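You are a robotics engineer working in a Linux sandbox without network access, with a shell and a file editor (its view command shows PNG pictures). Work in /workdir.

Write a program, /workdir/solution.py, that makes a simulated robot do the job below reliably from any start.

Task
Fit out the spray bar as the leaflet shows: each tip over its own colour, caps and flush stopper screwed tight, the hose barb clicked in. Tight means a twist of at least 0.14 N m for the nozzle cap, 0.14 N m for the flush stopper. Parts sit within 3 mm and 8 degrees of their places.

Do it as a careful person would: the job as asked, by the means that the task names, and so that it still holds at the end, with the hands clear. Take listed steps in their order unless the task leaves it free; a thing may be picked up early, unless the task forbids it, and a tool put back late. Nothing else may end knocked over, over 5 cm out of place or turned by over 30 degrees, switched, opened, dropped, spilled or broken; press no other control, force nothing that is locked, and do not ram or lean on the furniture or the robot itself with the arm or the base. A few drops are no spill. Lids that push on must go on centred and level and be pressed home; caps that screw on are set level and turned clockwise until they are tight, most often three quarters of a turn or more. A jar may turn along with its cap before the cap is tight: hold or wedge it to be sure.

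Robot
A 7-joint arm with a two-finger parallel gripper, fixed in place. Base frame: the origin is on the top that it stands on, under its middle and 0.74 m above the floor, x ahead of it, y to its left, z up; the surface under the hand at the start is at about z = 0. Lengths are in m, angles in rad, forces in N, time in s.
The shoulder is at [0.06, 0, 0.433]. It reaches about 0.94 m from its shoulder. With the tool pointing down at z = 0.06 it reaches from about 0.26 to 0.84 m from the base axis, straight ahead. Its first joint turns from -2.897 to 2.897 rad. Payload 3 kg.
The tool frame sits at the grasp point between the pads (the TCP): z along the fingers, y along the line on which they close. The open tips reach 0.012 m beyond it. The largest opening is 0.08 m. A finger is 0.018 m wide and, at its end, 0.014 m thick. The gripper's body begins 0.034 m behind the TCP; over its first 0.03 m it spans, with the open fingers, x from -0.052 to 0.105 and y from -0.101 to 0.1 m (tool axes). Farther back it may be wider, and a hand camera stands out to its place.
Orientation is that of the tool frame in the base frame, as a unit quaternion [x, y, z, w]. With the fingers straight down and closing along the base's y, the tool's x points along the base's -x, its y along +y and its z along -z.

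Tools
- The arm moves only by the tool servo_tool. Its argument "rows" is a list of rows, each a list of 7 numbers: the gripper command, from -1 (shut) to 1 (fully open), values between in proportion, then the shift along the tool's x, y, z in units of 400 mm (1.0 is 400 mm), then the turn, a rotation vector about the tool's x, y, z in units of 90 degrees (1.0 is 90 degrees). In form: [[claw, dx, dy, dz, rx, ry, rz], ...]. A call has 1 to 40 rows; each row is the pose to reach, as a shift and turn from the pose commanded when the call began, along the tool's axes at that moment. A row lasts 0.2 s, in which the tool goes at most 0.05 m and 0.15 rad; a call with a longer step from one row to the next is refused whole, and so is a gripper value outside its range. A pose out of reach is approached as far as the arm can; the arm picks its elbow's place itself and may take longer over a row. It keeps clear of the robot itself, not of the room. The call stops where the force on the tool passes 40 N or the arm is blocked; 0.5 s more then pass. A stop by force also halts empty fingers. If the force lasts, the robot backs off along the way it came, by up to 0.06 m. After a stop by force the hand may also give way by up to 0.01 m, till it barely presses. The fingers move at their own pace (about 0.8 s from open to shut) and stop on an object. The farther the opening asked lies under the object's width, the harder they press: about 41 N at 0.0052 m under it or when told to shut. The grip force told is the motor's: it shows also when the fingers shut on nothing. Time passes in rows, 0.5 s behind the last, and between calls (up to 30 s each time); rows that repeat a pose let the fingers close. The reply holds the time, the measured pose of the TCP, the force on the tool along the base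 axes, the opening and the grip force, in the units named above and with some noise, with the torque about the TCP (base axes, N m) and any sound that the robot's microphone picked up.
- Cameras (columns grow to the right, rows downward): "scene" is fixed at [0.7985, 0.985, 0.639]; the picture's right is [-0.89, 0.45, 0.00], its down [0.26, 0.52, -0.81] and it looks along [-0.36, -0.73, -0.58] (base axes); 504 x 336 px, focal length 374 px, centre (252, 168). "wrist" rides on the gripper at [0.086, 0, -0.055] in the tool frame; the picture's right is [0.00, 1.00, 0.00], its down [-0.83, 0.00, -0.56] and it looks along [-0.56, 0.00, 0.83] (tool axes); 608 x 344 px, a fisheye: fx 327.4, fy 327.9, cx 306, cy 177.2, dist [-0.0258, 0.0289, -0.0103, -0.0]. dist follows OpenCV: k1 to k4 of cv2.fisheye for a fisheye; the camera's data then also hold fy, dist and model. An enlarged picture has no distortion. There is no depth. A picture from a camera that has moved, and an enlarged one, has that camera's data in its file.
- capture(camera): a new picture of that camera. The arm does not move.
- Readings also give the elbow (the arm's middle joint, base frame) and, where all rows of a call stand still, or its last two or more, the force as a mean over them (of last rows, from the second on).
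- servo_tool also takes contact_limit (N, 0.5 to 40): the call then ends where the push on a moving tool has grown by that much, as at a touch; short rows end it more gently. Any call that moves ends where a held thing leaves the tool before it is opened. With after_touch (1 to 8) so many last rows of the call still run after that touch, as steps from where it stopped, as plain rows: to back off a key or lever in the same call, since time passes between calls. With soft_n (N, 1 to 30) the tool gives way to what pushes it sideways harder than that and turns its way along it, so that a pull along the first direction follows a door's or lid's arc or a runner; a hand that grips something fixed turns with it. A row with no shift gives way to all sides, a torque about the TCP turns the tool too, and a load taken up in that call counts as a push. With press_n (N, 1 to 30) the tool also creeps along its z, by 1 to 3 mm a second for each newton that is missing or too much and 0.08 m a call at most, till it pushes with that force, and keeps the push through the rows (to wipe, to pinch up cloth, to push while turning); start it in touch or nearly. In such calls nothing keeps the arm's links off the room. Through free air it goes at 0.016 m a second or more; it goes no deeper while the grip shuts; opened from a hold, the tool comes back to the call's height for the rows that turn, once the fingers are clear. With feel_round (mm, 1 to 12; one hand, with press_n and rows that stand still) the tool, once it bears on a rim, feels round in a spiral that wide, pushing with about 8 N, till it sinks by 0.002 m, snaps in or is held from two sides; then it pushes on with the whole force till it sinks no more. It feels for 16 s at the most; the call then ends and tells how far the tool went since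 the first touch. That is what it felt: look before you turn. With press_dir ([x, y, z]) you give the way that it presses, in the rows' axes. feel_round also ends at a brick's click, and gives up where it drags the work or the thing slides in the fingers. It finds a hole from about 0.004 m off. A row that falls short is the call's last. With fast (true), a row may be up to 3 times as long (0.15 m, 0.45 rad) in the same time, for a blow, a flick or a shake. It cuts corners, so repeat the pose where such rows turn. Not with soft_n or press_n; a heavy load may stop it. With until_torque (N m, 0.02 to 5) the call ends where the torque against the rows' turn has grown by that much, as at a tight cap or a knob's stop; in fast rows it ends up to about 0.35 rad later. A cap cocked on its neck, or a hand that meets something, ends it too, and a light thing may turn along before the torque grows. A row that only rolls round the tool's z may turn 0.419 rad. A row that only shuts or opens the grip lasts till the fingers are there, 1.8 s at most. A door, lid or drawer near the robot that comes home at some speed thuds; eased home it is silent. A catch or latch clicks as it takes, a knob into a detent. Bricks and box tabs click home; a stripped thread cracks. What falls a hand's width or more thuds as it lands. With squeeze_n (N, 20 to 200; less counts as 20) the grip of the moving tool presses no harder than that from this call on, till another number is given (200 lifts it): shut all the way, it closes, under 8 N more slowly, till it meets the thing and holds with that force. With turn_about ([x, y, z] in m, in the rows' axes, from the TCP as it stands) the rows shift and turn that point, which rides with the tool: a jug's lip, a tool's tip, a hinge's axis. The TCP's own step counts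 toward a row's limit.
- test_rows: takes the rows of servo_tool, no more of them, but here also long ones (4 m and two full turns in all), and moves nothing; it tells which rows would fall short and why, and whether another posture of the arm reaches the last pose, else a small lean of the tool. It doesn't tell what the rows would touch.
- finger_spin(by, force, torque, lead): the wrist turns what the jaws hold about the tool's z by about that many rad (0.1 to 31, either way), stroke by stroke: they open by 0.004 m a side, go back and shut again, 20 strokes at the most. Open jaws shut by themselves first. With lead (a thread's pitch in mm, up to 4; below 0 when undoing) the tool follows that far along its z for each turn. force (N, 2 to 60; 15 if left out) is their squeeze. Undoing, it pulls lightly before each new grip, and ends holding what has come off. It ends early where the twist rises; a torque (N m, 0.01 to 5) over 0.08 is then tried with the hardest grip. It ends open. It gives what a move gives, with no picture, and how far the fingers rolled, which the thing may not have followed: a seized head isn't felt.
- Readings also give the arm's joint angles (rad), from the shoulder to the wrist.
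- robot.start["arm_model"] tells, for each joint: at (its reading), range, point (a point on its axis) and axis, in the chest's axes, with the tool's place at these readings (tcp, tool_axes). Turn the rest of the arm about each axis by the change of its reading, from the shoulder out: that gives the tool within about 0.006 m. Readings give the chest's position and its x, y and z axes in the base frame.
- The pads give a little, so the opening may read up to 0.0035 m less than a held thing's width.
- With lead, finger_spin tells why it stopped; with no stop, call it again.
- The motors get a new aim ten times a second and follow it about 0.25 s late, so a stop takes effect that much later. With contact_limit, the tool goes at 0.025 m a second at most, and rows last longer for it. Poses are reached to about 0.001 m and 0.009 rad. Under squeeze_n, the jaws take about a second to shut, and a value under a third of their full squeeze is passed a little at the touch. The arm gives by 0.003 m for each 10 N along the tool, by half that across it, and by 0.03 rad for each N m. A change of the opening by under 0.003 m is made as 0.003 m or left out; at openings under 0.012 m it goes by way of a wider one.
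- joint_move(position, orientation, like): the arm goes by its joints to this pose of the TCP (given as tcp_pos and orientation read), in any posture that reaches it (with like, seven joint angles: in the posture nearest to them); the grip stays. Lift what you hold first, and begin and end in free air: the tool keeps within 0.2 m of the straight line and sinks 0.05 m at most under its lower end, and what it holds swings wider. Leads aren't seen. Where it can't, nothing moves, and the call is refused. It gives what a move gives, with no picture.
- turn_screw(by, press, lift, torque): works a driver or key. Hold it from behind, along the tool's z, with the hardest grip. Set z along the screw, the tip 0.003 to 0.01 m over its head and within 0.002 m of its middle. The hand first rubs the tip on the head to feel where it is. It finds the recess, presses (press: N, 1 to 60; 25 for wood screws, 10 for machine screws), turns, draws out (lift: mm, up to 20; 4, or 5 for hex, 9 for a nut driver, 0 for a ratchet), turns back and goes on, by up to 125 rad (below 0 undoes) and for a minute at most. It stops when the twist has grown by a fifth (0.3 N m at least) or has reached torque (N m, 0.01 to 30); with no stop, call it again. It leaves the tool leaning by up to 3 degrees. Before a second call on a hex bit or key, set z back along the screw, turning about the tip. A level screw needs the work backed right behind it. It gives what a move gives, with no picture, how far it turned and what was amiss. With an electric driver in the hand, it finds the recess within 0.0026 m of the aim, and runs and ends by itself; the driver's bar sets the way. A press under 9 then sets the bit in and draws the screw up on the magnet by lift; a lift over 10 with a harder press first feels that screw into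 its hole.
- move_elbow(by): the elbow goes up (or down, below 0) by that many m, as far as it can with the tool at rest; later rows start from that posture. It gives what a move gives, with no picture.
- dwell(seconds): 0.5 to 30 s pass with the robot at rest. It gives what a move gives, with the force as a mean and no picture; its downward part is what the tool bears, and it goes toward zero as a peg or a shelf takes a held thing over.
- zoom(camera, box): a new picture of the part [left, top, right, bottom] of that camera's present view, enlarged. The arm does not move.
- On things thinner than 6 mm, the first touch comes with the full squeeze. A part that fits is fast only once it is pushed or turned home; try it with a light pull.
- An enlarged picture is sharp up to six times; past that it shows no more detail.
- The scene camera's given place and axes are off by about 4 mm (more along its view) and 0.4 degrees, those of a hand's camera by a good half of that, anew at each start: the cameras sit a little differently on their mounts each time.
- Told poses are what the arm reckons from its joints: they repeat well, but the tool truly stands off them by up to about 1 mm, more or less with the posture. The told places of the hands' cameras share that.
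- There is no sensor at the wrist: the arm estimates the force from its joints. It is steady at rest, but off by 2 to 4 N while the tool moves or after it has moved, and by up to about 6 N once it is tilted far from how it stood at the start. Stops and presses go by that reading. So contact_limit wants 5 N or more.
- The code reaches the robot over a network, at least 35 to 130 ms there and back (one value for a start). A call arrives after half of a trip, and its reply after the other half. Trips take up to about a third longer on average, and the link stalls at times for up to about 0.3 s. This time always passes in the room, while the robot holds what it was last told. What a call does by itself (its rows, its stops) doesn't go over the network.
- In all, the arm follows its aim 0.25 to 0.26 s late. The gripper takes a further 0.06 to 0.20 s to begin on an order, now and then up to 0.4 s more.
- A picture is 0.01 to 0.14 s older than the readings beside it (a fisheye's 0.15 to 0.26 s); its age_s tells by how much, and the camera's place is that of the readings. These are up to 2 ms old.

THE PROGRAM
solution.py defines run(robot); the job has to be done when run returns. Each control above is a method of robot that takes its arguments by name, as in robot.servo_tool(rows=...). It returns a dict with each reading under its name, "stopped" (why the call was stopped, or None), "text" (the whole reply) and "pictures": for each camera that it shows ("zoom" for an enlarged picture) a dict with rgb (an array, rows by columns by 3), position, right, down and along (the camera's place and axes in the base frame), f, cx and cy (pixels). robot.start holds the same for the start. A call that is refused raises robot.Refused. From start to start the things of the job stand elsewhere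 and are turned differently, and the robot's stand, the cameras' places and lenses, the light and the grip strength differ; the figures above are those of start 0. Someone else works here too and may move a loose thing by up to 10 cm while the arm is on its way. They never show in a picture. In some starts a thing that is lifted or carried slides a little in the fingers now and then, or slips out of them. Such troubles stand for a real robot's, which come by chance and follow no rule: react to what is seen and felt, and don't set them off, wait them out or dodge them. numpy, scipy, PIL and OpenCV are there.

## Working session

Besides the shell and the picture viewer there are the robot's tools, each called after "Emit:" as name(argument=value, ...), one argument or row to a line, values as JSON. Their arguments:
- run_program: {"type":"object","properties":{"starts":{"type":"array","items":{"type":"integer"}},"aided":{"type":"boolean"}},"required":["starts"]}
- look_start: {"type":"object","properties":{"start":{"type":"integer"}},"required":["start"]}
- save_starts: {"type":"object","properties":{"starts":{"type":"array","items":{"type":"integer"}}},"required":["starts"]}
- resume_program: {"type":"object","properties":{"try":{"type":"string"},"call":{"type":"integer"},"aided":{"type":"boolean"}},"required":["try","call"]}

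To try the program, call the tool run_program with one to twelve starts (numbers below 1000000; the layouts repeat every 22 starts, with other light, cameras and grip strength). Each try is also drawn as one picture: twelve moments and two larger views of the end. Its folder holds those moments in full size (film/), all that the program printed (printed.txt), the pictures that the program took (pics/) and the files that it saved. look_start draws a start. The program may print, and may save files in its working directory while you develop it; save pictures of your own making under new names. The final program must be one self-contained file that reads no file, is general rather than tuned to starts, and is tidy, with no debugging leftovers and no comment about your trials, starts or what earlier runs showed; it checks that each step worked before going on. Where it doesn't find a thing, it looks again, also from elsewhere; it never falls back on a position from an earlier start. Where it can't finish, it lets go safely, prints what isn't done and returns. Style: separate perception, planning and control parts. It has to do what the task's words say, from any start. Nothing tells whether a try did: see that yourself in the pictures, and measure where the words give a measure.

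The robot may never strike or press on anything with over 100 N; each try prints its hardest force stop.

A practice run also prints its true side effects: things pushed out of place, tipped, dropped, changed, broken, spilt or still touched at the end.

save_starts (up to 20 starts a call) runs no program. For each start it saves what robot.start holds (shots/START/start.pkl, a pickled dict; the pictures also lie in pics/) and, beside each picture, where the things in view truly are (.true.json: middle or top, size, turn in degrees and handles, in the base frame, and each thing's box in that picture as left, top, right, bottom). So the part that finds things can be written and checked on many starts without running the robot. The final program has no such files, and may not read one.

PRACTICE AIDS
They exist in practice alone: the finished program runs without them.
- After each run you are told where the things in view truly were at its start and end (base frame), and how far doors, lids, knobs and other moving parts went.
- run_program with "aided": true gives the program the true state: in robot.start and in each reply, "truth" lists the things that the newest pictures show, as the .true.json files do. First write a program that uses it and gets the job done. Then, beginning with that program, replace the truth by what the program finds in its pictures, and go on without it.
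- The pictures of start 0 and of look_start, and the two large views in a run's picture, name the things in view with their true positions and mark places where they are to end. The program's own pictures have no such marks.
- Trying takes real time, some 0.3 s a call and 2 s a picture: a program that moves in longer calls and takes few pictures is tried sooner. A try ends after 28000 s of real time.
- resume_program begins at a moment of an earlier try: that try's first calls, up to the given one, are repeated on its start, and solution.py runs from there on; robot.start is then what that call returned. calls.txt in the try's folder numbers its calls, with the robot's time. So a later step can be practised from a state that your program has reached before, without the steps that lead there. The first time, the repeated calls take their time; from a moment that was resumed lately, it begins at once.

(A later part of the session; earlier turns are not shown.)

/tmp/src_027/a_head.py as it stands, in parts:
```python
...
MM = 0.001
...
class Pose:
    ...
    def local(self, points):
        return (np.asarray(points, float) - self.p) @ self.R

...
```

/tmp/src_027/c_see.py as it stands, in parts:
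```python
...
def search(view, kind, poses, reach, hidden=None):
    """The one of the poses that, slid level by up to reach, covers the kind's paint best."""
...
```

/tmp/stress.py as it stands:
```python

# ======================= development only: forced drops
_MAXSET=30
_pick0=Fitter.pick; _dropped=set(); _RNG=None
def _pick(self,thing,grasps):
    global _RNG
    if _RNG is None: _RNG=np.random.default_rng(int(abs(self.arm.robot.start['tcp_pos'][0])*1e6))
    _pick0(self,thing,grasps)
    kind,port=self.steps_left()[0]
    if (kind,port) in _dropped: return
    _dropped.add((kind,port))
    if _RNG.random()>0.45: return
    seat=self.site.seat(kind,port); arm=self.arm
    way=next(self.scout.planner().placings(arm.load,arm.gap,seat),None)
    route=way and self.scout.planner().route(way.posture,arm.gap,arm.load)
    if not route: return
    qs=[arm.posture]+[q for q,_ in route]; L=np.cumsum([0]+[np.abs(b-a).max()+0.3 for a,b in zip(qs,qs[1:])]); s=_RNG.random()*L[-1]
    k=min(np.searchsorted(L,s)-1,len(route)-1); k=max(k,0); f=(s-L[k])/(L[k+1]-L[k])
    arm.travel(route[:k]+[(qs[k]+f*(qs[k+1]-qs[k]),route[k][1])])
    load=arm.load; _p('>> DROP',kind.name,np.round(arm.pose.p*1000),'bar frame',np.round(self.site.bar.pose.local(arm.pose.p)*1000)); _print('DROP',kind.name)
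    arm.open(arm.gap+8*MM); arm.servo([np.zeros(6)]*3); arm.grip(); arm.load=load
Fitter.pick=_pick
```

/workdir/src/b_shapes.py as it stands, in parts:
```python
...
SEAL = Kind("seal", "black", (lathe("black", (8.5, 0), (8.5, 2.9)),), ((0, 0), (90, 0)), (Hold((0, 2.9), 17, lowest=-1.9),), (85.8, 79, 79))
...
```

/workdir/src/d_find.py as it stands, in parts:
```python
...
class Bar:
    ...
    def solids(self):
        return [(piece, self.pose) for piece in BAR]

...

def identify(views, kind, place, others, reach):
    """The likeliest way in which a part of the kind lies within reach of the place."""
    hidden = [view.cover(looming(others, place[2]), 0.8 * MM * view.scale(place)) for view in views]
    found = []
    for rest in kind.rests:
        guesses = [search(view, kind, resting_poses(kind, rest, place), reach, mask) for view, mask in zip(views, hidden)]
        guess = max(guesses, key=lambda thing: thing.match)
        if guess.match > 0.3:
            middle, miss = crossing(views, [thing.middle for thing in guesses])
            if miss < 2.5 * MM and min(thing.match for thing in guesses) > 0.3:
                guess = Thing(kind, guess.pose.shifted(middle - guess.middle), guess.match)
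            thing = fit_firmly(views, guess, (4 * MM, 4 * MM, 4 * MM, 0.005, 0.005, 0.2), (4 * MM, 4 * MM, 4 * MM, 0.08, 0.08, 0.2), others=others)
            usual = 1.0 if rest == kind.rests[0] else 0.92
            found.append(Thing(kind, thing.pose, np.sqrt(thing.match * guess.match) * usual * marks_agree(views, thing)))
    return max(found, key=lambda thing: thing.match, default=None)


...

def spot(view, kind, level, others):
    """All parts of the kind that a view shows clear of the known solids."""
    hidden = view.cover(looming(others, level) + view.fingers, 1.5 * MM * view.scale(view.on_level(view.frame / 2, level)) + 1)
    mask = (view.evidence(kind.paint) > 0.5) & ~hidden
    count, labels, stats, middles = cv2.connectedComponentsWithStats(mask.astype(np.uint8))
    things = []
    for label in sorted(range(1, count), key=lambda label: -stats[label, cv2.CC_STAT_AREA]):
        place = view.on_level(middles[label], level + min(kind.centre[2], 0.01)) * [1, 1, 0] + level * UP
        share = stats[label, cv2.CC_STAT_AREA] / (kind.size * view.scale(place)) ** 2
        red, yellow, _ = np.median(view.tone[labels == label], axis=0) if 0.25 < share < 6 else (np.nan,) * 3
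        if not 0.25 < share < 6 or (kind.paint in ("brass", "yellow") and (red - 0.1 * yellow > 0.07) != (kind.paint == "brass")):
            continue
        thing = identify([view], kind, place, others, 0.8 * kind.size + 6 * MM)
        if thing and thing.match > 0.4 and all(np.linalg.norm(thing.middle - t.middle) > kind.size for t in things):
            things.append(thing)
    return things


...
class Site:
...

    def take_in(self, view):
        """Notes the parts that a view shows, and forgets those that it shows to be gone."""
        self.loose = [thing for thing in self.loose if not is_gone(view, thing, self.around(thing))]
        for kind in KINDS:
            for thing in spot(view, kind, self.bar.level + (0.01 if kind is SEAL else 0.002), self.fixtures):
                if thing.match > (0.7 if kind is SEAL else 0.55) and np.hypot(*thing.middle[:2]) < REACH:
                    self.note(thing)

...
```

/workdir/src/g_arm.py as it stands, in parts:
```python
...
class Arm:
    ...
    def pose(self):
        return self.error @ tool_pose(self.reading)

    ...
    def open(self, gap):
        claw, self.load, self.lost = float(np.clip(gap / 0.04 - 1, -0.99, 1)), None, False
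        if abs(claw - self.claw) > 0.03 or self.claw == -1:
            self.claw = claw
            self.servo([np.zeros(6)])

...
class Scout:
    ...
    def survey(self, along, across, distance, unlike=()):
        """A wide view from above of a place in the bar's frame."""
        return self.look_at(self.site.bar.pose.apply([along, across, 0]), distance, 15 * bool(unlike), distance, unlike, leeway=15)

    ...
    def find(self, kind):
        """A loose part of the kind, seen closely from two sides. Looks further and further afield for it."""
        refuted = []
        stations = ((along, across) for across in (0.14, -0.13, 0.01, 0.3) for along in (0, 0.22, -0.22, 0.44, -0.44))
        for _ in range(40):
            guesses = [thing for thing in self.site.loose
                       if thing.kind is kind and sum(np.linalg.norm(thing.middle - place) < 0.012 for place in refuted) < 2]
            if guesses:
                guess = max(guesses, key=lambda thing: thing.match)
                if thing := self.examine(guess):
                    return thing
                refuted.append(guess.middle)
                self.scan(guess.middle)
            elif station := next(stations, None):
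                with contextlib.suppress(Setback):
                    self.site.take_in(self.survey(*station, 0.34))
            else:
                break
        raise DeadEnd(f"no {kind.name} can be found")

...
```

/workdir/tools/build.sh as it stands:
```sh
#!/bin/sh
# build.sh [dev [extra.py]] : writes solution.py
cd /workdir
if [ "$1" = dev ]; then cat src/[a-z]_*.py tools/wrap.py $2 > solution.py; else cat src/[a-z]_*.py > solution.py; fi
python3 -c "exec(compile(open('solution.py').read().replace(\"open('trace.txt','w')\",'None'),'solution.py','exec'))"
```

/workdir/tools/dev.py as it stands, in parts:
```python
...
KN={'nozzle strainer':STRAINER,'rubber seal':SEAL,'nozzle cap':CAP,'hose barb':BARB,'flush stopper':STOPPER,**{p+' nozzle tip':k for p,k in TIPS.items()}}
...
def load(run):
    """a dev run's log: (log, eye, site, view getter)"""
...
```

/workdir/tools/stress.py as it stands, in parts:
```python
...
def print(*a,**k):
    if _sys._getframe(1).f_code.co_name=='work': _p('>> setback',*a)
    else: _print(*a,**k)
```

```bash
cd /workdir && cat src/c_see.py tools/wrap.py tools/stress.py tools/dev.py
```

```text
# ---------------------------------------------------------------------------- perception

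# Colours are judged against the table's: hue (degrees, from red over yellow) and its leeway.
HUES = {"red": (15, 27), "orange": (55, 13), "brass": (80, 13), "yellow": (80, 13),
        "green": (180, 35), "blue": (243, 24), "purple": (292, 22)}


def soft(x):
    return np.clip(0.5 + 0.5 * x, 0, 1)


def tones(rgb):
    """Redness, yellowness and lightness of each pixel, as logarithms."""
    r, g, b = cv2.split(np.log(cv2.GaussianBlur(rgb.astype(np.float32), (0, 0), 0.8) + 12))
    return cv2.merge([r - g, (r + g) / 2 - b, (r + g + b) / 3])


def sample(image, pixels):
    """The image's values at the pixels; zero outside it."""
    grid = np.asarray(pixels, np.float32).reshape(-1, 2)
    rows = np.resize(grid, (len(grid) // 1000 + 1, 1000, 2)) if len(grid) else np.zeros((1, 1, 2), np.float32)
    values = cv2.remap(image, rows, None, cv2.INTER_LINEAR)
    return values.reshape(-1, *image.shape[2:])[:len(grid)].reshape(*np.shape(pixels)[:-1], *image.shape[2:])


class Eye:
    """The hand's camera: where it sits on the tool, and how it sees the table's colour."""

    def __init__(self, start):
        picture = start["pictures"]["wrist"]
        axes = Rotation.from_matrix(np.array([picture[k] for k in ("right", "down", "along")]).T).as_matrix()
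        self.told = tool_pose(start).inverse() @ Pose(np.array(picture["position"]), axes)
        self.mount = self.told
        self.f, self.centre = picture["f"], np.array([picture["cx"], picture["cy"]])
        self.frame = np.array(picture["rgb"].shape[1::-1])
        self.table = np.array([0.07, 0.22, 4.9], np.float32)

    def learn_table(self, views):
        """Of the colours that fill much of the pictures, the table's is the yellowest."""
        values = np.vstack([tones(view.rgb)[::4, ::4].reshape(-1, 3) for view in views])
        values = values[values[:, 2] > 3.9]
        tries = values[::len(values) // 400 + 1]
        alike = np.linalg.norm(values[None, :, :2] - tries[:, None, :2], axis=2) < 0.035
        shares = alike.mean(axis=1)
        chosen = alike[np.argmax(np.where(shares >= min(0.06, shares.max()), tries[:, 1], -np.inf))]
        for _ in range(4):
            self.table = np.median(values[chosen], axis=0)
            chosen = np.linalg.norm(values[:, :2] - self.table[:2], axis=1) < 0.045

    def box(self, tool, target, half):
        """The part of the picture that shows the target and what lies within half of it."""
        way = (tool @ self.mount).local(target)
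        middle = self.centre + self.f * angle_between(way, UP) * unit(way[:2])
        size = np.clip(self.f * np.arctan(half / np.linalg.norm(way)), 40, self.frame[1] / 2)
        middle = np.clip(middle, size, self.frame - size)
        return [float(v) for v in (*(middle - size), *(middle + size))]


class View:
    """An enlarged picture from the hand, with the tool's pose and opening when it was taken."""

    def __init__(self, picture, tool, gap, eye):
        self.rgb, self.f = np.asarray(picture["rgb"]), picture["f"]
        self.centre = np.array([picture["cx"], picture["cy"]])
        self.frame = np.array(self.rgb.shape[1::-1])
        self.tool, self.gap, self.eye = tool, gap, eye
        self._evidence = {}

    @property
    def camera(self):
        return self.tool @ self.eye.mount

    def project(self, points):
        local = self.camera.local(points)
        return local[..., :2] / np.maximum(local[..., 2:], 0.01) * self.f + self.centre

    def rays(self, pixels):
        way = (np.asarray(pixels, float) - self.centre) / self.f
        return unit(np.concatenate([way, np.ones_like(way[..., :1])], -1) @ self.camera.R.T)

    def on_level(self, pixels, height):
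        rays, origin = self.rays(pixels), self.camera.p
        return origin + rays * (height - origin[2]) / np.minimum(rays[..., 2:], -0.05)

    def scale(self, point):
        """Pixels for each metre at that point."""
        return self.f / max(self.camera.local(point)[2], 0.02)

    def holds(self, pixels, margin=0):
        return np.all((pixels >= margin) & (pixels < self.frame - 1 - margin), axis=-1)

    @property
    def fingers(self):
        return fingers(self.tool, self.gap)

    def cover(self, solids, grow=0):
        """The pixels that the solids take up, grown by so many pixels."""
        mask = np.zeros(self.rgb.shape[:2], np.uint8)
        for piece, pose in solids:
            points = pose.apply(piece.points)
            depth = self.camera.local(points)[:, 2] - 0.02
            front, back = points[depth > 0], points[depth <= 0]
            share = depth[depth > 0, None] / (depth[depth > 0, None] - depth[depth <= 0])
            cuts = front[:, None] + share[..., None] * (back - front[:, None])
            if len(front):
                pixels = self.project(np.vstack([front, cuts.reshape(-1, 3)]))
                cv2.fillConvexPoly(mask, cv2.convexHull(np.round(pixels).astype(np.int32)), 1)
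        return cv2.dilate(mask, np.ones((2 * int(grow) + 1,) * 2, np.uint8)) > 0

    @cached_property
    def tone(self):
        return tones(self.rgb) - self.eye.table

    @cached_property
    def backdrop(self):
        """The lightness of what lies round each pixel, within some 4 cm."""
        width = int(np.clip(9 * self.frame[0] / (0.07 * self.scale(self.on_level(self.frame / 2, 0))), 12, 150))
        small = cv2.resize(self.tone[..., 2], (width, width), interpolation=cv2.INTER_AREA)
        return cv2.resize(ndimage.percentile_filter(small, 60, size=9, mode="reflect"), tuple(self.frame))

    def evidence(self, paint):
        """How much each pixel looks like that paint, from 0 to 1."""
        if paint not in self._evidence:
            self._evidence[paint] = self._judge(paint).astype(np.float32)
        return self._evidence[paint]

    def _judge(self, paint):
        red, yellow, light = cv2.split(self.tone)
        if paint in HUES:
            hue, leeway = np.radians(HUES[paint])
            off = np.abs(wrap(np.arctan2(yellow + 0.1, red + 0.04) - hue))
            return soft((np.hypot(red + 0.04, yellow + 0.1) - 0.38) / 0.1) * soft((leeway - off) / 0.08)
        if paint == "table":
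            return soft((0.075 - np.hypot(red, yellow - 0.05 * np.minimum(light, 0))) / 0.03) * soft((light + 1.1) / 0.1)
        if paint == "paper":
            return soft((0.05 - np.hypot(red + 0.04, yellow + 0.14)) / 0.02) * soft((light + 0.4) / 0.1)
        grey = soft((0.12 - np.hypot(red + 0.07, (yellow + 0.18) / 2)) / 0.03)
        if paint == "white":
            lift = light - self.backdrop
            return grey * soft((-0.085 - yellow) / 0.03) * soft((yellow + 0.205) / 0.04 + lift / 0.2)
        if paint == "black":
            return grey * soft((self.backdrop - light - 0.45) / 0.15)
        return grey * soft((-0.65 - light) / 0.15)


def outline(view, thing, others):
    """Points on the part of a thing's outline that shows, with their pixels and outward normals."""
    step, origin = 0.7 * MM * view.scale(thing.middle), view.camera.p
    found = []
    for piece in (p for p in thing.kind.pieces if p.paint):
        points = thing.pose.apply(piece.points)
        pixels = view.project(points)
        order = cv2.convexHull(pixels.astype(np.float32), returnPoints=False)[:, 0]
        order = np.append(order, order[0])
        sides = np.diff(pixels[order], axis=0)
        run = np.append(0, np.cumsum(np.linalg.norm(sides, axis=1)))
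        at = np.arange(step / 2, run[-1], max(step, 1.5))
        along = unit(sides[np.searchsorted(run, at) - 1])
        points = np.stack([np.interp(at, run, c) for c in points[order].T], 1)
        found.append((points, np.stack([along[:, 1], -along[:, 0]], 1), np.full(len(at), id(piece))))
    points, normals, owner = (np.concatenate(column) for column in zip(*found))
    pixels, depth = view.project(points), np.linalg.norm(points - origin, axis=1)
    outside, inside = view.rays(pixels + 0.4 * step * normals), view.rays(pixels - 0.4 * step * normals)
    shown = view.holds(pixels, 6)
    for piece, pose in thing.solids + list(others):
        entry = piece.entry(pose.local(origin), outside @ pose.R)
        limit = np.inf if piece.paint == thing.kind.paint else depth
        shown &= (entry >= limit) | (owner == id(piece))
    for piece, pose in view.fingers:
        for rays in (outside, inside):
            shown &= np.isinf(piece.entry(pose.local(origin), rays @ pose.R))
    return points[shown], pixels[shown], normals[shown]


def find_edges(view, paint, pixels, normals, reach):
    """How far outward of each pixel the paint ends, within reach, and how clear that edge is."""
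    width = 3
    steps = np.arange(-int(reach) - 2 * width, int(reach) + 2 * width + 1)
    lines = pixels[:, None] + steps[:, None] * normals[:, None]
    tone = sample(view.tone, lines)
    profile = -tone[..., 2] / 0.6 if paint in ("black", "bore") else sample(view.evidence(paint), lines)
    drop = ndimage.correlate1d(profile, np.r_[np.ones(width), 0, -np.ones(width)] / width, axis=1)
    drop = np.where(view.holds(lines, width + 1), drop, 0)[:, 2 * width:-2 * width]
    near = np.exp(-0.5 * (steps[2 * width:-2 * width] / max(reach, 1)) ** 2)
    rows, best = np.arange(len(pixels)), np.argmax(drop * near, axis=1)
    colour = sample(view.rgb.astype(np.float32), lines)
    change = np.linalg.norm(ndimage.gaussian_filter1d(colour, 0.8, axis=1, order=1), axis=2)
    window = best[:, None] + 2 * width + np.arange(-width, width + 1)
    peak = window[rows, np.argmax(change[rows[:, None], window] * np.hanning(2 * width + 7)[3:-3], axis=1)]
    a, b, c = (change[rows, peak + k] for k in (-1, 0, 1))
    shift = np.clip(0.5 * (a - c) / np.minimum(a - 2 * b + c, -1e-6), -0.5, 0.5)
    return steps[peak] + shift, soft((drop[rows, best] - 0.3) / 0.15)


def edge_terms(view, thing, others, span):
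    """For each outline point: how it follows the thing's motion, how far off its edge is, and how clear."""
    points, pixels, normals = outline(view, thing, others)
    if len(points) < 12:
        return np.zeros((1, 7)), np.zeros(1), np.zeros(1), np.ones(1)
    scale = view.scale(thing.middle)
    offsets, clear = find_edges(view, thing.kind.paint, pixels, normals, max(span * scale, 2))
    local = view.camera.local(points)
    slope = np.column_stack([normals, -np.sum(normals * local[:, :2], 1) / local[:, 2]]) @ view.camera.R.T
    J = np.column_stack([slope, np.cross(points - thing.middle, slope), np.ones(len(points))])
    return J, offsets * local[:, 2] / view.f, clear, np.full(len(points), 1 / scale)


def fit(views, thing, spread, axes=np.eye(3), others=(), reach=3 * MM):
    """Moves a thing till its outline lies on the pictures' edges.

    spread tells how far its middle (m) and its turn (rad) may be off, along and about the axes.
    """
    kind, pose, match = thing.kind, thing.pose, 0.0
    stiffness = np.diag(np.append(1 / np.square(spread), (0.06 * MM) ** -2))
    stiffness[:3, :3], stiffness[3:6, 3:6] = (axes @ s @ axes.T for s in (stiffness[:3, :3], stiffness[3:6, 3:6]))
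    for span in np.geomspace(reach, 0.4 * MM, 7):
        now = Thing(kind, pose)
        terms = [edge_terms(view, now, others, span) for view in views]
        J, offsets, clear, pixel = (np.concatenate(column) for column in zip(*terms))
        drift = np.concatenate([now.middle - thing.middle, rotvec_of(pose.R @ thing.pose.R.T), [0]])
        move, tolerance = np.zeros(7), np.maximum(max(span / 3, 0.25 * MM), 0.8 * pixel)
        for _ in range(5):
            weight = clear / (1 + ((offsets - J @ move) / tolerance) ** 2) ** 2 / tolerance ** 2
            move = np.linalg.solve(J.T @ (J * weight[:, None]) + stiffness, J.T @ (weight * offsets) - stiffness @ drift)
        pose = pose.turned(move[3:6], now.middle).shifted(move[:3])
        match = float(np.mean(clear * (np.abs(offsets - J @ move) < np.maximum(0.4 * MM, 1.2 * pixel))))
    return Thing(kind, pose, match)


def search(view, kind, poses, reach, hidden=None):
    """The one of the poses that, slid level by up to reach, covers the kind's paint best."""
    middle = poses[0].apply(kind.centre)
    zoom = min(1.0, 1.6 / MM / view.scale(middle))
    half, slide = (int(np.ceil(zoom * view.scale(middle) * 1.2 * d)) for d in (kind.size + 3 * MM, reach))
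    corner = zoom * view.project(middle) - half
    warp = np.column_stack([zoom * np.eye(2), slide - corner])
    evidence = view.evidence(kind.paint)
    if kind is SEAL:
        evidence = np.maximum(evidence, small_holes(evidence > 0.5, (6 * MM * view.scale(middle)) ** 2 * np.pi))
    seen = ~view.cover(view.fingers) if hidden is None else ~(hidden | view.cover(view.fingers))
    vote = cv2.warpAffine(cv2.GaussianBlur((2 * evidence - 1) * seen, (0, 0), 0.4 / zoom), warp, (2 * (half + slide) + 1,) * 2)
    best = (-np.inf,)
    for pose in poses:
        mask = np.zeros((2 * half + 1,) * 2, np.uint8)
        for piece in sorted(kind.pieces, key=lambda p: -np.linalg.norm(pose.apply(p.points.mean(0)) - view.camera.p)):
            pixels = zoom * view.project(pose.apply(piece.points)) - corner
            cv2.fillConvexPoly(mask, cv2.convexHull(np.round(16 * pixels).astype(np.int32)), int(bool(piece.paint)), shift=4)
        _, score, _, at = cv2.minMaxLoc(cv2.matchTemplate(vote, mask.astype(np.float32), cv2.TM_CCORR))
        best = max(best, (score, pose, mask, at), key=lambda b: b[0])
    _, pose, mask, (u, v) = best
    patch = vote[v:v + 2 * half + 1, u:u + 2 * half + 1]
    near = cv2.dilate(mask, np.ones((2 * int(3 * MM * zoom * view.scale(middle)) + 1,) * 2, np.uint8)) > 0
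    both, inside = np.sum((patch > 0) & (mask > 0)), mask > 0
    either = both + np.sum((patch < 0) & inside) + np.sum((patch > 0) & near & ~inside) + 0.3 * np.sum((patch == 0) & inside)
    old = pose.apply(kind.centre)
    new = view.on_level(view.project(old) + (np.array([u, v]) - slide) / zoom, old[2])
    return Thing(kind, pose.shifted(new - old), both / max(either, 1))


def small_holes(mask, area):
    _, labels, stats, _ = cv2.connectedComponentsWithStats((~mask).astype(np.uint8), connectivity=4)
    return ((stats[:, cv2.CC_STAT_AREA] < area)[labels] & ~mask).astype(np.float32)


def resting_poses(kind, rest, place):
    sweep = 360 if rest[0] % 180 else 180 if kind.winged else 1
    return [kind.resting(place, turn(yaw * UP) @ kind.rest_axes(rest)) for yaw in np.radians(np.arange(0, sweep, 12))]


# ======================= development only: tracing
import pickle as _pk, functools as _ft
np.set_printoptions(precision=4, suppress=True, linewidth=200)
_LOG=[]; _T0=time.time(); _S={}; _TR=open('trace.txt','w')
def _p(*a):
    print(*a,file=_TR,flush=True)
def _d(x):
    if isinstance(x,Thing):
        return '<%s %s fl%.1f tilt%.0f yaw%.0f m%.2f>'%(x.kind.name,np.round(x.middle*1000,1),x.floor*1000,np.degrees(angle_between(x.pose.axis,UP)),np.degrees(heading(x.pose.R[:,0] if abs(x.pose.axis[2])>0.9 else x.pose.axis)),x.match)
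    if isinstance(x,Way):
        R=x.poses[-1].R; return '<way %s c%.1f pitch%.0f yaw%.0f n%d gap%.0f>'%(np.round(x.poses[-1].p*1000,1),x.cost,-np.degrees(np.arcsin(R[2,0])),np.degrees(heading(np.cross(R[:,1],UP))),len(x.poses),x.gap*1000)
    if isinstance(x,(Kind,Port)): return x.name
    if isinstance(x,Pose): return str(np.round(x.p*1000,1))
    if isinstance(x,View): return '<view %d>'%getattr(x,'n',-1)
    if isinstance(x,(float,np.floating)): return '%.4f'%x
    if isinstance(x,(list,tuple)): return '['+' '.join(map(_d,x[:3]))+']' if len(x)<6 else '[%d]'%len(x)
    return str(x)[:60] if isinstance(x,(int,str,bool,type(None),np.ndarray)) else type(x).__name__
def _wrap(owner,name,show=True):
    f=getattr(owner,name) if not isinstance(owner,dict) else owner[name]
    @_ft.wraps(f)
    def g(*a,**k):
        t=time.time(); args=' '.join(_d(x) for x in a[(0 if isinstance(owner,dict) else 1):])
        if show is None: _p('>>',name,args)
        try: r=f(*a,**k)
        except Exception as e:
            _p('  !',name,type(e).__name__,e); raise
        if show: _p('  ',name,args,'->',_d(r),'(%.1fs)'%(time.time()-t))
        return r
    owner.__setitem__(name,g) if isinstance(owner,dict) else setattr(owner,name,g)
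_KEYS=('clock','tcp_pos','orientation','wrist_force','moment','finger_gap','finger_force','joint angles','elbow','chest position','chest axes','joints allow','truth','mean force','stops so far')
class _Robot:
    def __init__(s,r): s.r=r; s.start=r.start; s.Refused=r.Refused; s.n=0; s.truth=r.start.get('truth')
    def __getattr__(s,name):
        def f(**k):
            s.n+=1; t=time.time()
            try: l=getattr(s.r,name)(**k)
            except s.Refused as e: _p('   #%d'%s.n,name,'REFUSED',e); raise
            if name=='test_rows':
                if 'every row' not in l['text']: _p('     #%d'%s.n,l['text'][:150])
                return l
            if name=='zoom': s.truth=l.get('truth'); return l
            x=[y[:110] for y in l['text'].split('\n') if not y.startswith(_KEYS)]
            if x: _S.setdefault('sounds',[]).append(x)
            _p('     #%d'%s.n,name[:5],len(k.get('rows',[])),{a:b for a,b in k.items() if a not in('rows','position','orientation','like')} or '','t%.0f'%l['clock'],np.round(np.array(l['tcp_pos'])*1000,1),'F',l['wrist_force'],'Mz',l['moment'][2],'gap',round(l['finger_gap']*1000,1),'q7',l['joint angles'][6],
               'qerr%.2f'%np.abs(np.array(k['like'])-l['joint angles']).max() if 'like' in k else '',x or '','(%.1fs)'%(time.time()-t))
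            return l
        return f
_pic=Scout.picture
def _picture(self,box):
    v=_pic(self,box); v.n=len(_LOG); _S['scout']=self
    _LOG.append(dict(jpg=cv2.imencode('.png',v.rgb)[1],f=v.f,c=v.centre,tool=(v.tool.p,v.tool.R),gap=v.gap,call=self.robot.n,truth=self.robot.truth,q=self.arm.posture,
        loose=[(t.kind.name,t.pose.p,t.pose.R,t.match) for t in self.site.loose],fitted=[(t.kind.name,t.pose.p,t.pose.R,t.match) for t in self.site.fitted]))
    tr=self.robot.truth or []
    c=v.on_level(v.frame/2,0.03); near=[t for t in tr if 'leaflet' not in t['name'] and np.linalg.norm(v.project(np.array(t['centre']))-v.frame/2)<130] if v.f>900 else []
    _p('     #%d'%self.robot.n,'view',v.n,*['TRUE %s %s tilt%s yaw%s z%s'%(t['name'],t['centre'],t['tilt'],t['yaw'],t.get('foot_top_z')) for t in near])
    return v
Scout.picture=_picture
_fih=fit_in_hand
def fit_in_hand(view,load):
    t=time.time(); r=_fih(view,load); _LOG[view.n]['load']=[(x.kind.name,x.pose.p,x.pose.R,x.match) for x in(load,r)]
    _p('   in hand',_d(Thing(r.kind,view.tool@r.pose,r.match)),'moved',np.round((r.middle-load.middle)*1000,1),np.round(np.degrees(rotvec_of(r.pose.R@load.pose.R.T)),1),'(%.1fs)'%(time.time()-t)); return r
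_fit=fit
def fit(views,thing,*a,**k):
    r=_fit(views,thing,*a,**k)
    if _sys._getframe(1).f_code.co_name in('pick','sits_right'): _p('   fit',_d(views),_d(r),'moved',np.round((r.middle-thing.middle)*1000,1))
    return r
import sys as _sys
_cal=calibrate
def calibrate(eye,kin,bar,S,M):
    mount,o,b,res=out=_cal(eye,kin,bar,S,M); m=eye.told.inverse()@mount; a=np.round(heading(b.pose.R[:,0])/(np.pi/4))*np.pi/4
    _p('   calib',len(S),len(M),'bar',np.round(b.pose.p@turn(a*UP)*1000,1),'%.2f'%np.degrees(heading(b.pose.R[:,0])),'mount',np.round(m.p*1000,1),np.round(rotvec_of(m.R)*1000,1),'joints',np.round(o*1000,1),'res %.2f %.2f'%(1000*np.sqrt(np.mean(res**2)),1000*res.max())); return out
for _n in('seal_state','sits_right','find_bar','find_leaflet','find_rack'): _wrap(globals(),_n)
for _n in('go','examine'): _wrap(Scout,_n)
_wrap(Site,'take_in'); _wrap(Arm,'feel_along')
for _n in('do','pick','put','lay_down','screw_down','press_home','drag','check_seat','check_seal','pat_down'): _wrap(Fitter,_n,None)
_wrap(Scout,'scan',None); _wrap(Fitter,'twist')
_steer=Arm.steer
def steer(self,q):
    a=self.posture; r=_steer(self,q); _p('   steer dq',np.round(q-a,2),'qoff %.2f'%np.abs(self.posture-q).max(),r or ''); return r
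Arm.steer=steer
_ex=Scout.explore
def _explore(self):
    _ex(self)
    for t in self.site.loose: _p('   loose',_d(t),np.round(self.site.bar.pose.local(t.middle)[:2],3))
Scout.explore=_explore
_MAXSET=5; _print=print
def print(*a,**k):
    _print(*a,**k)
    if _sys._getframe(1).f_code.co_name=='work':
        _p('>> setback',*a); _S['setbacks']=_S.get('setbacks',0)+1
        if _S['setbacks']>_MAXSET: raise DeadEnd('dev abort')
_run=run
def run(robot):
    try: _run(_Robot(robot))
    finally:
        sc=_S.get('scout'); print('real %.0f s'%(time.time()-_T0),'views',len(_LOG))
        if sc and sc.site.bar:
            P=lambda p:p and (p.p,p.R)
            _pk.dump(dict(views=_LOG,start=robot.start,mount=P(sc.eye.mount),table=sc.eye.table,bar=P(sc.site.bar.pose),joints=sc.arm.offsets,leaflet=P(sc.site.leaflet),racks=[P(sc.site.racks.get(k)) for k in RACKS]),open('log.pkl','wb'))

# ======================= development only: forced drops, one for each kind
_MAXSET=1000
_pick0=Fitter.pick; _dropped=set(); _RNG=None; _skip=set(); _WHICH={}
def _pick(self,thing,grasps):
    global _RNG
    if _RNG is None:
        _RNG=np.random.default_rng(int(abs(self.arm.robot.start['tcp_pos'][0])*1e6))
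        _WHICH.update({k:NOZZLES[_RNG.integers(3)] for k in('strainer','seal','tip','cap')},barb=INLET,stopper=FLUSH)
    _pick0(self,thing,grasps)
    kind,port=self.steps_left()[0]; key=kind.name.split()[-1]
    if key in _dropped or (_WHICH[key] is not port and _WHICH[key] not in _skip): return
    _dropped.add(key)
    seat=self.site.seat(kind,port); arm=self.arm
    way=next(self.scout.planner().placings(arm.load,arm.gap,seat),None)
    route=way and self.scout.planner().route(way.posture,arm.gap,arm.load)
    if route and _RNG.random()>0.4:
        qs=[arm.posture]+[q for q,_ in route]; L=np.cumsum([0]+[np.abs(b-a).max()+0.3 for a,b in zip(qs,qs[1:])]); s=_RNG.random()*L[-1]
        k=min(np.searchsorted(L,s)-1,len(route)-1); k=max(k,0); f=(s-L[k])/(L[k+1]-L[k])
        arm.travel(route[:k]+[(qs[k]+f*(qs[k+1]-qs[k]),route[k][1])])
    load=arm.load; _p('>> DROP',kind.name,np.round(arm.pose.p*1000),'bar frame',np.round(self.site.bar.pose.local(arm.pose.p)*1000))
    arm.open(arm.gap+8*MM); arm.servo([np.zeros(6)]*3); arm.grip(); arm.load=load
    raise Setback('DROP')
Fitter.pick=_pick
_left0=Fitter.steps_left
Fitter.steps_left=lambda self:[s for s in _left0(self) if s[1] not in _skip]
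_work0=Fitter.work; _do0=Fitter.do; _tries=collections.Counter()
def _do(self,kind,port):
    if port not in self.site.unchecked:
        _tries[kind,port]+=1
        if _tries[kind,port]>6: raise DeadEnd('too many tries')
    _do0(self,kind,port)
Fitter.do=_do
def _work(self):
    while self.steps_left():
        try: _work0(self)
        except DeadEnd as e:
            kind,port=self.steps_left()[0]; _print('FAIL',kind.name,port.name,e); _p('>> FAIL',kind.name,port.name,e); _skip.add(port); self.stand_clear(); self.arm.load=None
Fitter.work=_work
def print(*a,**k):
    if _sys._getframe(1).f_code.co_name=='work': _p('>> setback',*a)
    else: _print(*a,**k)
"""exec'd by the offline scripts: loads src and adds drawing helpers"""
import glob,pickle,sys,time
for _f in sorted(glob.glob('src/[a-z]_*.py')): exec(compile(open(_f).read(),_f,'exec'))
from tools.data import *
from tools.mont import mont
np.set_printoptions(precision=4,suppress=True,linewidth=170)
def view_of(l,eye): return View(l['pic'],tool_pose(l['arm']),l['arm']['finger_gap'],eye)
def bgr(v): return np.ascontiguousarray(v.rgb[...,::-1])
def draw_solids(im,v,solids,c=(0,255,0)):
    for piece,pose in solids:
        cv2.polylines(im,[cv2.convexHull(np.round(np.clip(v.project(pose.apply(piece.points)),-1e4,1e4)*16).astype(np.int32))],True,c,1,cv2.LINE_AA,4)
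    return im
def draw_thing(im,v,t,c=(0,255,0),others=()):
    _,px,_=outline(v,t,others)
    for p in px: cv2.circle(im,tuple(np.round(p*16).astype(int)),10,c,-1,cv2.LINE_AA,4)
    return im
def crop(im,c,h,out=None):
    o=out or 2*h; z=o/(2*h)
    return cv2.warpAffine(im,np.array([[z,0,o/2-z*c[0]],[0,z,o/2-z*c[1]]]),(o,o),flags=cv2.INTER_CUBIC)
def label(im,t,row=0): cv2.putText(im,t,(3,13+14*row),0,0.45,(0,255,255),1); return im
def tilt_of(p): return np.degrees(angle_between(p.axis,UP))
CAL=pickle.load(open('/workdir/tools/calib.pkl','rb'))
def setup(r):
    L=log(r); eye=Eye(L[-1]['start']); eye.learn_table([view_of(l,eye) for l in L if l['tag']=='over'])
    c=CAL[r]; eye.mount=Pose(c[0],c[1]); return L,eye,Bar(Pose(c[2],c[3]),dict(zip(NOZZLES,('yellow','purple','green'))))
def zoomed(v,P,half,out=600,gain=1.5):
    import copy; v=copy.copy(v); c=v.project(P); h=half*v.scale(P); z=out/(2*h)
    im=crop(np.clip(bgr(v)*gain,0,255).astype(np.uint8),c,h,out); v.centre=(v.centre-c)*z+out/2; v.f*=z; v.frame=np.array([out,out]); return im,v
def start0():
    L=pickle.load(open('runs/007_start0/log.pkl','rb')); eye=Eye(pickle.load(open('shots/0/start.pkl','rb')))
    eye.learn_table([view_of(l,eye) for l in L[32:]])
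    bar=Bar(Pose(np.array([0.435,0.2717,0]),turn(np.pi/4*UP)),{},{})
    P=dict(F=FLUSH,Y=NOZZLES[0],P=NOZZLES[1],G=NOZZLES[2],I=INLET)
    S=[find_bore(view_of(l,eye),bar,P[l['tag'][4]],0.006) for l in L if l['tag'].startswith('port')]
    S=[s for s in S if s and angle_between(s.view.camera.R@s.place,-UP)>0.3]
    bar,res=calibrate(eye,bar,S); return L,eye,bar,res
KN={'nozzle strainer':STRAINER,'rubber seal':SEAL,'nozzle cap':CAP,'hose barb':BARB,'flush stopper':STOPPER,**{p+' nozzle tip':k for p,k in TIPS.items()}}
LEAF={r:Pose(*x) for r,x in pickle.load(open('/workdir/tools/leaf.pkl','rb')).items()}
def true_things(r,L=None):
    """things from the truth; lying ones by the pictures"""
    L,eye,bar=setup(r); out=[]
    for t in L[-1]['truth']:
        if t['name'] not in KN: continue
        k=KN[t['name']]
        if t['tilt']==0 and not k.winged: out.append(Thing(k,Pose(np.array([*t['centre'][:2],t['foot_top_z'][0]]),np.eye(3)))); continue
        V=[view_of(l,eye) for l in L if l['tag'] in(t['name'],'survey')]; V=[v for v in V if v.holds(v.project(np.array(t['centre'])),15) and not v.cover(v.fingers,3)[tuple(v.project(np.array(t['centre'])).astype(int)[::-1])]]
        V.sort(key=lambda v:-v.f); fl=0.005*(t['foot_top_z'][0]>0.003) if t['tilt']==0 else 0.005*(t['centre'][2]>0.0125)
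        f=identify(V[:1],k,np.array([*t['centre'][:2],fl]),bar.solids,0.012)
        out.append(Thing(k,f.pose.shifted([0,0,fl-f.floor]),f.match))
    return out
KB={k.name:k for k in KINDS}
def load(run):
    """a dev run's log: (log, eye, site, view getter)"""
    r=sorted(glob.glob('runs/%s*'%run))[-1] if not run.startswith('runs') else run
    G=pickle.load(open(r+'/log.pkl','rb')); eye=Eye(G['start']); eye.table=G['table']; eye.mount=Pose(*G['mount']); site=Site()
    site.bar=Bar(Pose(*G['bar']),{}); site.leaflet=G['leaflet'] and Pose(*G['leaflet'])
    site.racks={k:Pose(site.bar.pose.apply(np.append(k.place,0)*MM),site.bar.pose.R) for k in RACKS}
    def V(n):
        l=G['views'][n]; site.loose,site.fitted=([Thing(KB[k],Pose(p,R),m) for k,p,R,m in l[x]] for x in('loose','fitted'))
        v=View(dict(rgb=cv2.imdecode(l['jpg'],1),f=l['f'],cx=l['c'][0],cy=l['c'][1]),Pose(*l['tool']),l['gap'],eye); v.n=n; v.truth=l['truth']
        v.loads=[Thing(KB[k],v.tool@Pose(p,R),m) for k,p,R,m in l.get('load',[])]
        return v
    return G,eye,site,V
def sheet(ims,cols,out='/tmp/m.png'):
    ims=list(ims); ims+=[np.zeros_like(ims[0])]*(-len(ims)%cols); cv2.imwrite(out,np.vstack([np.hstack(ims[i:i+cols]) for i in range(0,len(ims),cols)]))
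def draw_terms(im,w,v,t,others=(),span=0.6*MM):
    P,px,nr=outline(v,t,others); off,cl=find_edges(v,t.kind.paint,px,nr,max(span*v.scale(t.middle),2))
    for p,o,c,n in zip(w.project(P),off,cl,nr):
        good=c>0.5 and abs(o)/v.scale(t.middle)<0.4*MM
        cv2.circle(im,tuple(np.round(p*16).astype(int)),20,(0,255,0) if good else (0,255,255) if c>0.5 else (0,0,255),-1,cv2.LINE_AA,4)
    return im
def world(r,upto=14):
    """layout r with the first upto parts fitted: site, planner factory, kinematics"""
    L,eye,bar=setup(r); site=Site(); site.bar=bar; site.leaflet=LEAF[r]
    site.racks={k:Pose(bar.pose.apply(np.append(k.place,0)*MM),bar.pose.R) for k in RACKS}
    kin=Kinematics(L[-1]['start']); q=kin.inverse([Pose(bar.pose.p+0.25*UP,tool_axes(heading(bar.pose.p)+np.pi))])[0][0]
    steps=[(k,p) for ks in([STRAINER]*3,[SEAL]*3,[TIPS[c] for c in('yellow','purple','green')],[CAP]*3) for k,p in zip(ks,NOZZLES)]+[(BARB,INLET),(STOPPER,FLUSH)]
    site.fitted=[Thing(k,site.seat(k,p,True)) for k,p in steps[:upto]]; site.surveys=[view_of(l,eye) for l in L if l['tag']=='survey']
    return site,lambda without=None:Planner(kin,room_of(site,without),q,[]),eye
RUNS=sorted(glob.glob('runs/01[34]_*'))
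def recal(run):
    """an old run's log with the new calibration applied"""
    G,eye,site,V=load(run); S=[]; kin=Kinematics(G['start'])
    for n in range(5,min(26,len(G["views"]))):
        v=V(n)
        if G['views'][n]['loose']: break
        if v.f<1000: continue
        p=min(PORTS,key=lambda p:np.linalg.norm(v.project(site.bar.mouth(p))-v.frame/2)); s=find_bore(v,site.bar,p,3*MM)
        if s is not None: S.append(Sighting(p,v,G['views'][n]['q'],s))
    M=[m for v in [V(n) for n in range(8) if V(n).f<700] for m in find_pads(v)]
    eye.mount,off,site.bar,res=calibrate(eye,kin,site.bar,S,M)
    def W(n):
        v=V(n); e=kin.errors([G['views'][n]['q']],off)[0]; v.tool=e@v.tool; v.loads=[Thing(t.kind,e@t.pose,t.match) for t in v.loads]; return v
    return G,eye,site,W
```

```bash
cd /workdir && export PYTHONPATH=$PYTHONPATH:. && cat > /tmp/e.py <<'EOF'
from tools.ed import sub
sub('d_find.py',
'''def identify(views, kind, place, others, reach):
    """The likeliest way in which a part of the kind lies within reach of the place."""''',
'''def identify(views, kind, place, others, reach, rests=None):
    """The likeliest way in which a part of the kind lies within reach of the place."""''',
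'''    for rest in kind.rests:
        guesses = [search(''','''    for rest in rests or kind.rests:
        guesses = [search(''',
'''def spot(view, kind, level, others):
    """All parts of the kind that a view shows clear of the known solids."""''',
'''def spot(view, kind, level, others, rests):
    """All parts of the kind that a view shows in one of these rests, clear of the known solids."""''',
'''0.8 * kind.size + 6 * MM)''','''0.8 * kind.size + 6 * MM, rests)''',
'''    def take_in(self, view):
        """Notes the parts that a view shows, and forgets those that it shows to be gone."""''',
'''    def take_in(self, view, missing=None):
        """Notes the parts that a view shows, and forgets those that it shows to be gone.

        Dark nooks look much like a seal on edge, so such a one is looked for only while a seal is missing.
        """''',
'''            for thing in spot(view, kind, self.bar.level + (0.01 if kind is SEAL else 0.002), self.fixtures):''',
'''            rests = kind.rests[:1] if kind is SEAL and kind is not missing else kind.rests
            for thing in spot(view, kind, self.bar.level + (0.01 if kind is SEAL else 0.002), self.fixtures, rests):''')
sub('g_arm.py','''self.site.take_in(self.survey(*station, 0.34))''','''self.site.take_in(self.survey(*station, 0.34), kind)''')
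EOF
python3 /tmp/e.py && tools/build.sh && cat > /tmp/t.py <<'EOF'
exec(open('tools/dev.py').read())
import sys
tot=fp=0
for run in sorted(glob.glob('runs/027_*'))+sorted(glob.glob('runs/039_*')):
    G,eye,site,V=load(run)
    vs=[V(n) for n in range(2,12) if G['views'][n]['f']<700 and not G['views'][n]['loose']][-3:]
    site.loose=[];site.fitted=[]
    for v in vs: site.take_in(v)
    tr={(t['name'],tuple(t['centre'])) for n in range(0,8) for t in (G['views'][n]['truth'] or []) if t['name'] in KN}
    out=[]
    for t in site.loose:
        d=min([np.linalg.norm((t.middle-c)[:2]) for nme,c in tr if KN[nme] is t.kind] or [9])
        if d>0.015: out.append('FP %s %s m%.2f'%(t.kind.name,np.round(site.bar.pose.local(t.middle)*1000),t.match))
    print(run[5:],len(site.loose),len(tr),out)
EOF
time python3 /tmp/t.py
```

```text
027_start121 15 15 ['FP hose barb [-225. -296.   24.] m0.58']
027_start122 16 15 ['FP seal [-197.   -7.   11.] m0.70']
027_start123 15 15 []
027_start124 16 15 ['FP hose barb [-473. -389.   11.] m0.61']
027_start125 16 15 ['FP hose barb [-207. -264.   10.] m0.58']
027_start126 15 15 []
027_start127 15 15 []
027_start128 15 15 []
027_start129 15 15 []
027_start130 16 15 ['FP seal [198.  -6.  12.] m0.71']
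027_start131 16 15 ['FP seal [-197.   -6.   12.] m0.71']
039_start132 15 15 []
039_start133 15 15 []
039_start134 15 15 ['FP hose barb [-165. -330.   12.] m0.60']
039_start135 15 15 []
039_start136 15 15 ['FP strainer [ 28. 104.  11.] m0.69']
039_start137 15 15 []
039_start138 15 15 []
039_start140 15 15 []
039_start141 15 15 []
039_start142 15 15 []
039_start173 15 15 []
real	2m12.189s
user	2m12.194s
sys	0m1.383s
```

```bash
cd /workdir && export PYTHONPATH=$PYTHONPATH:. && tools/build.sh dev
```

```text
(no output)
```

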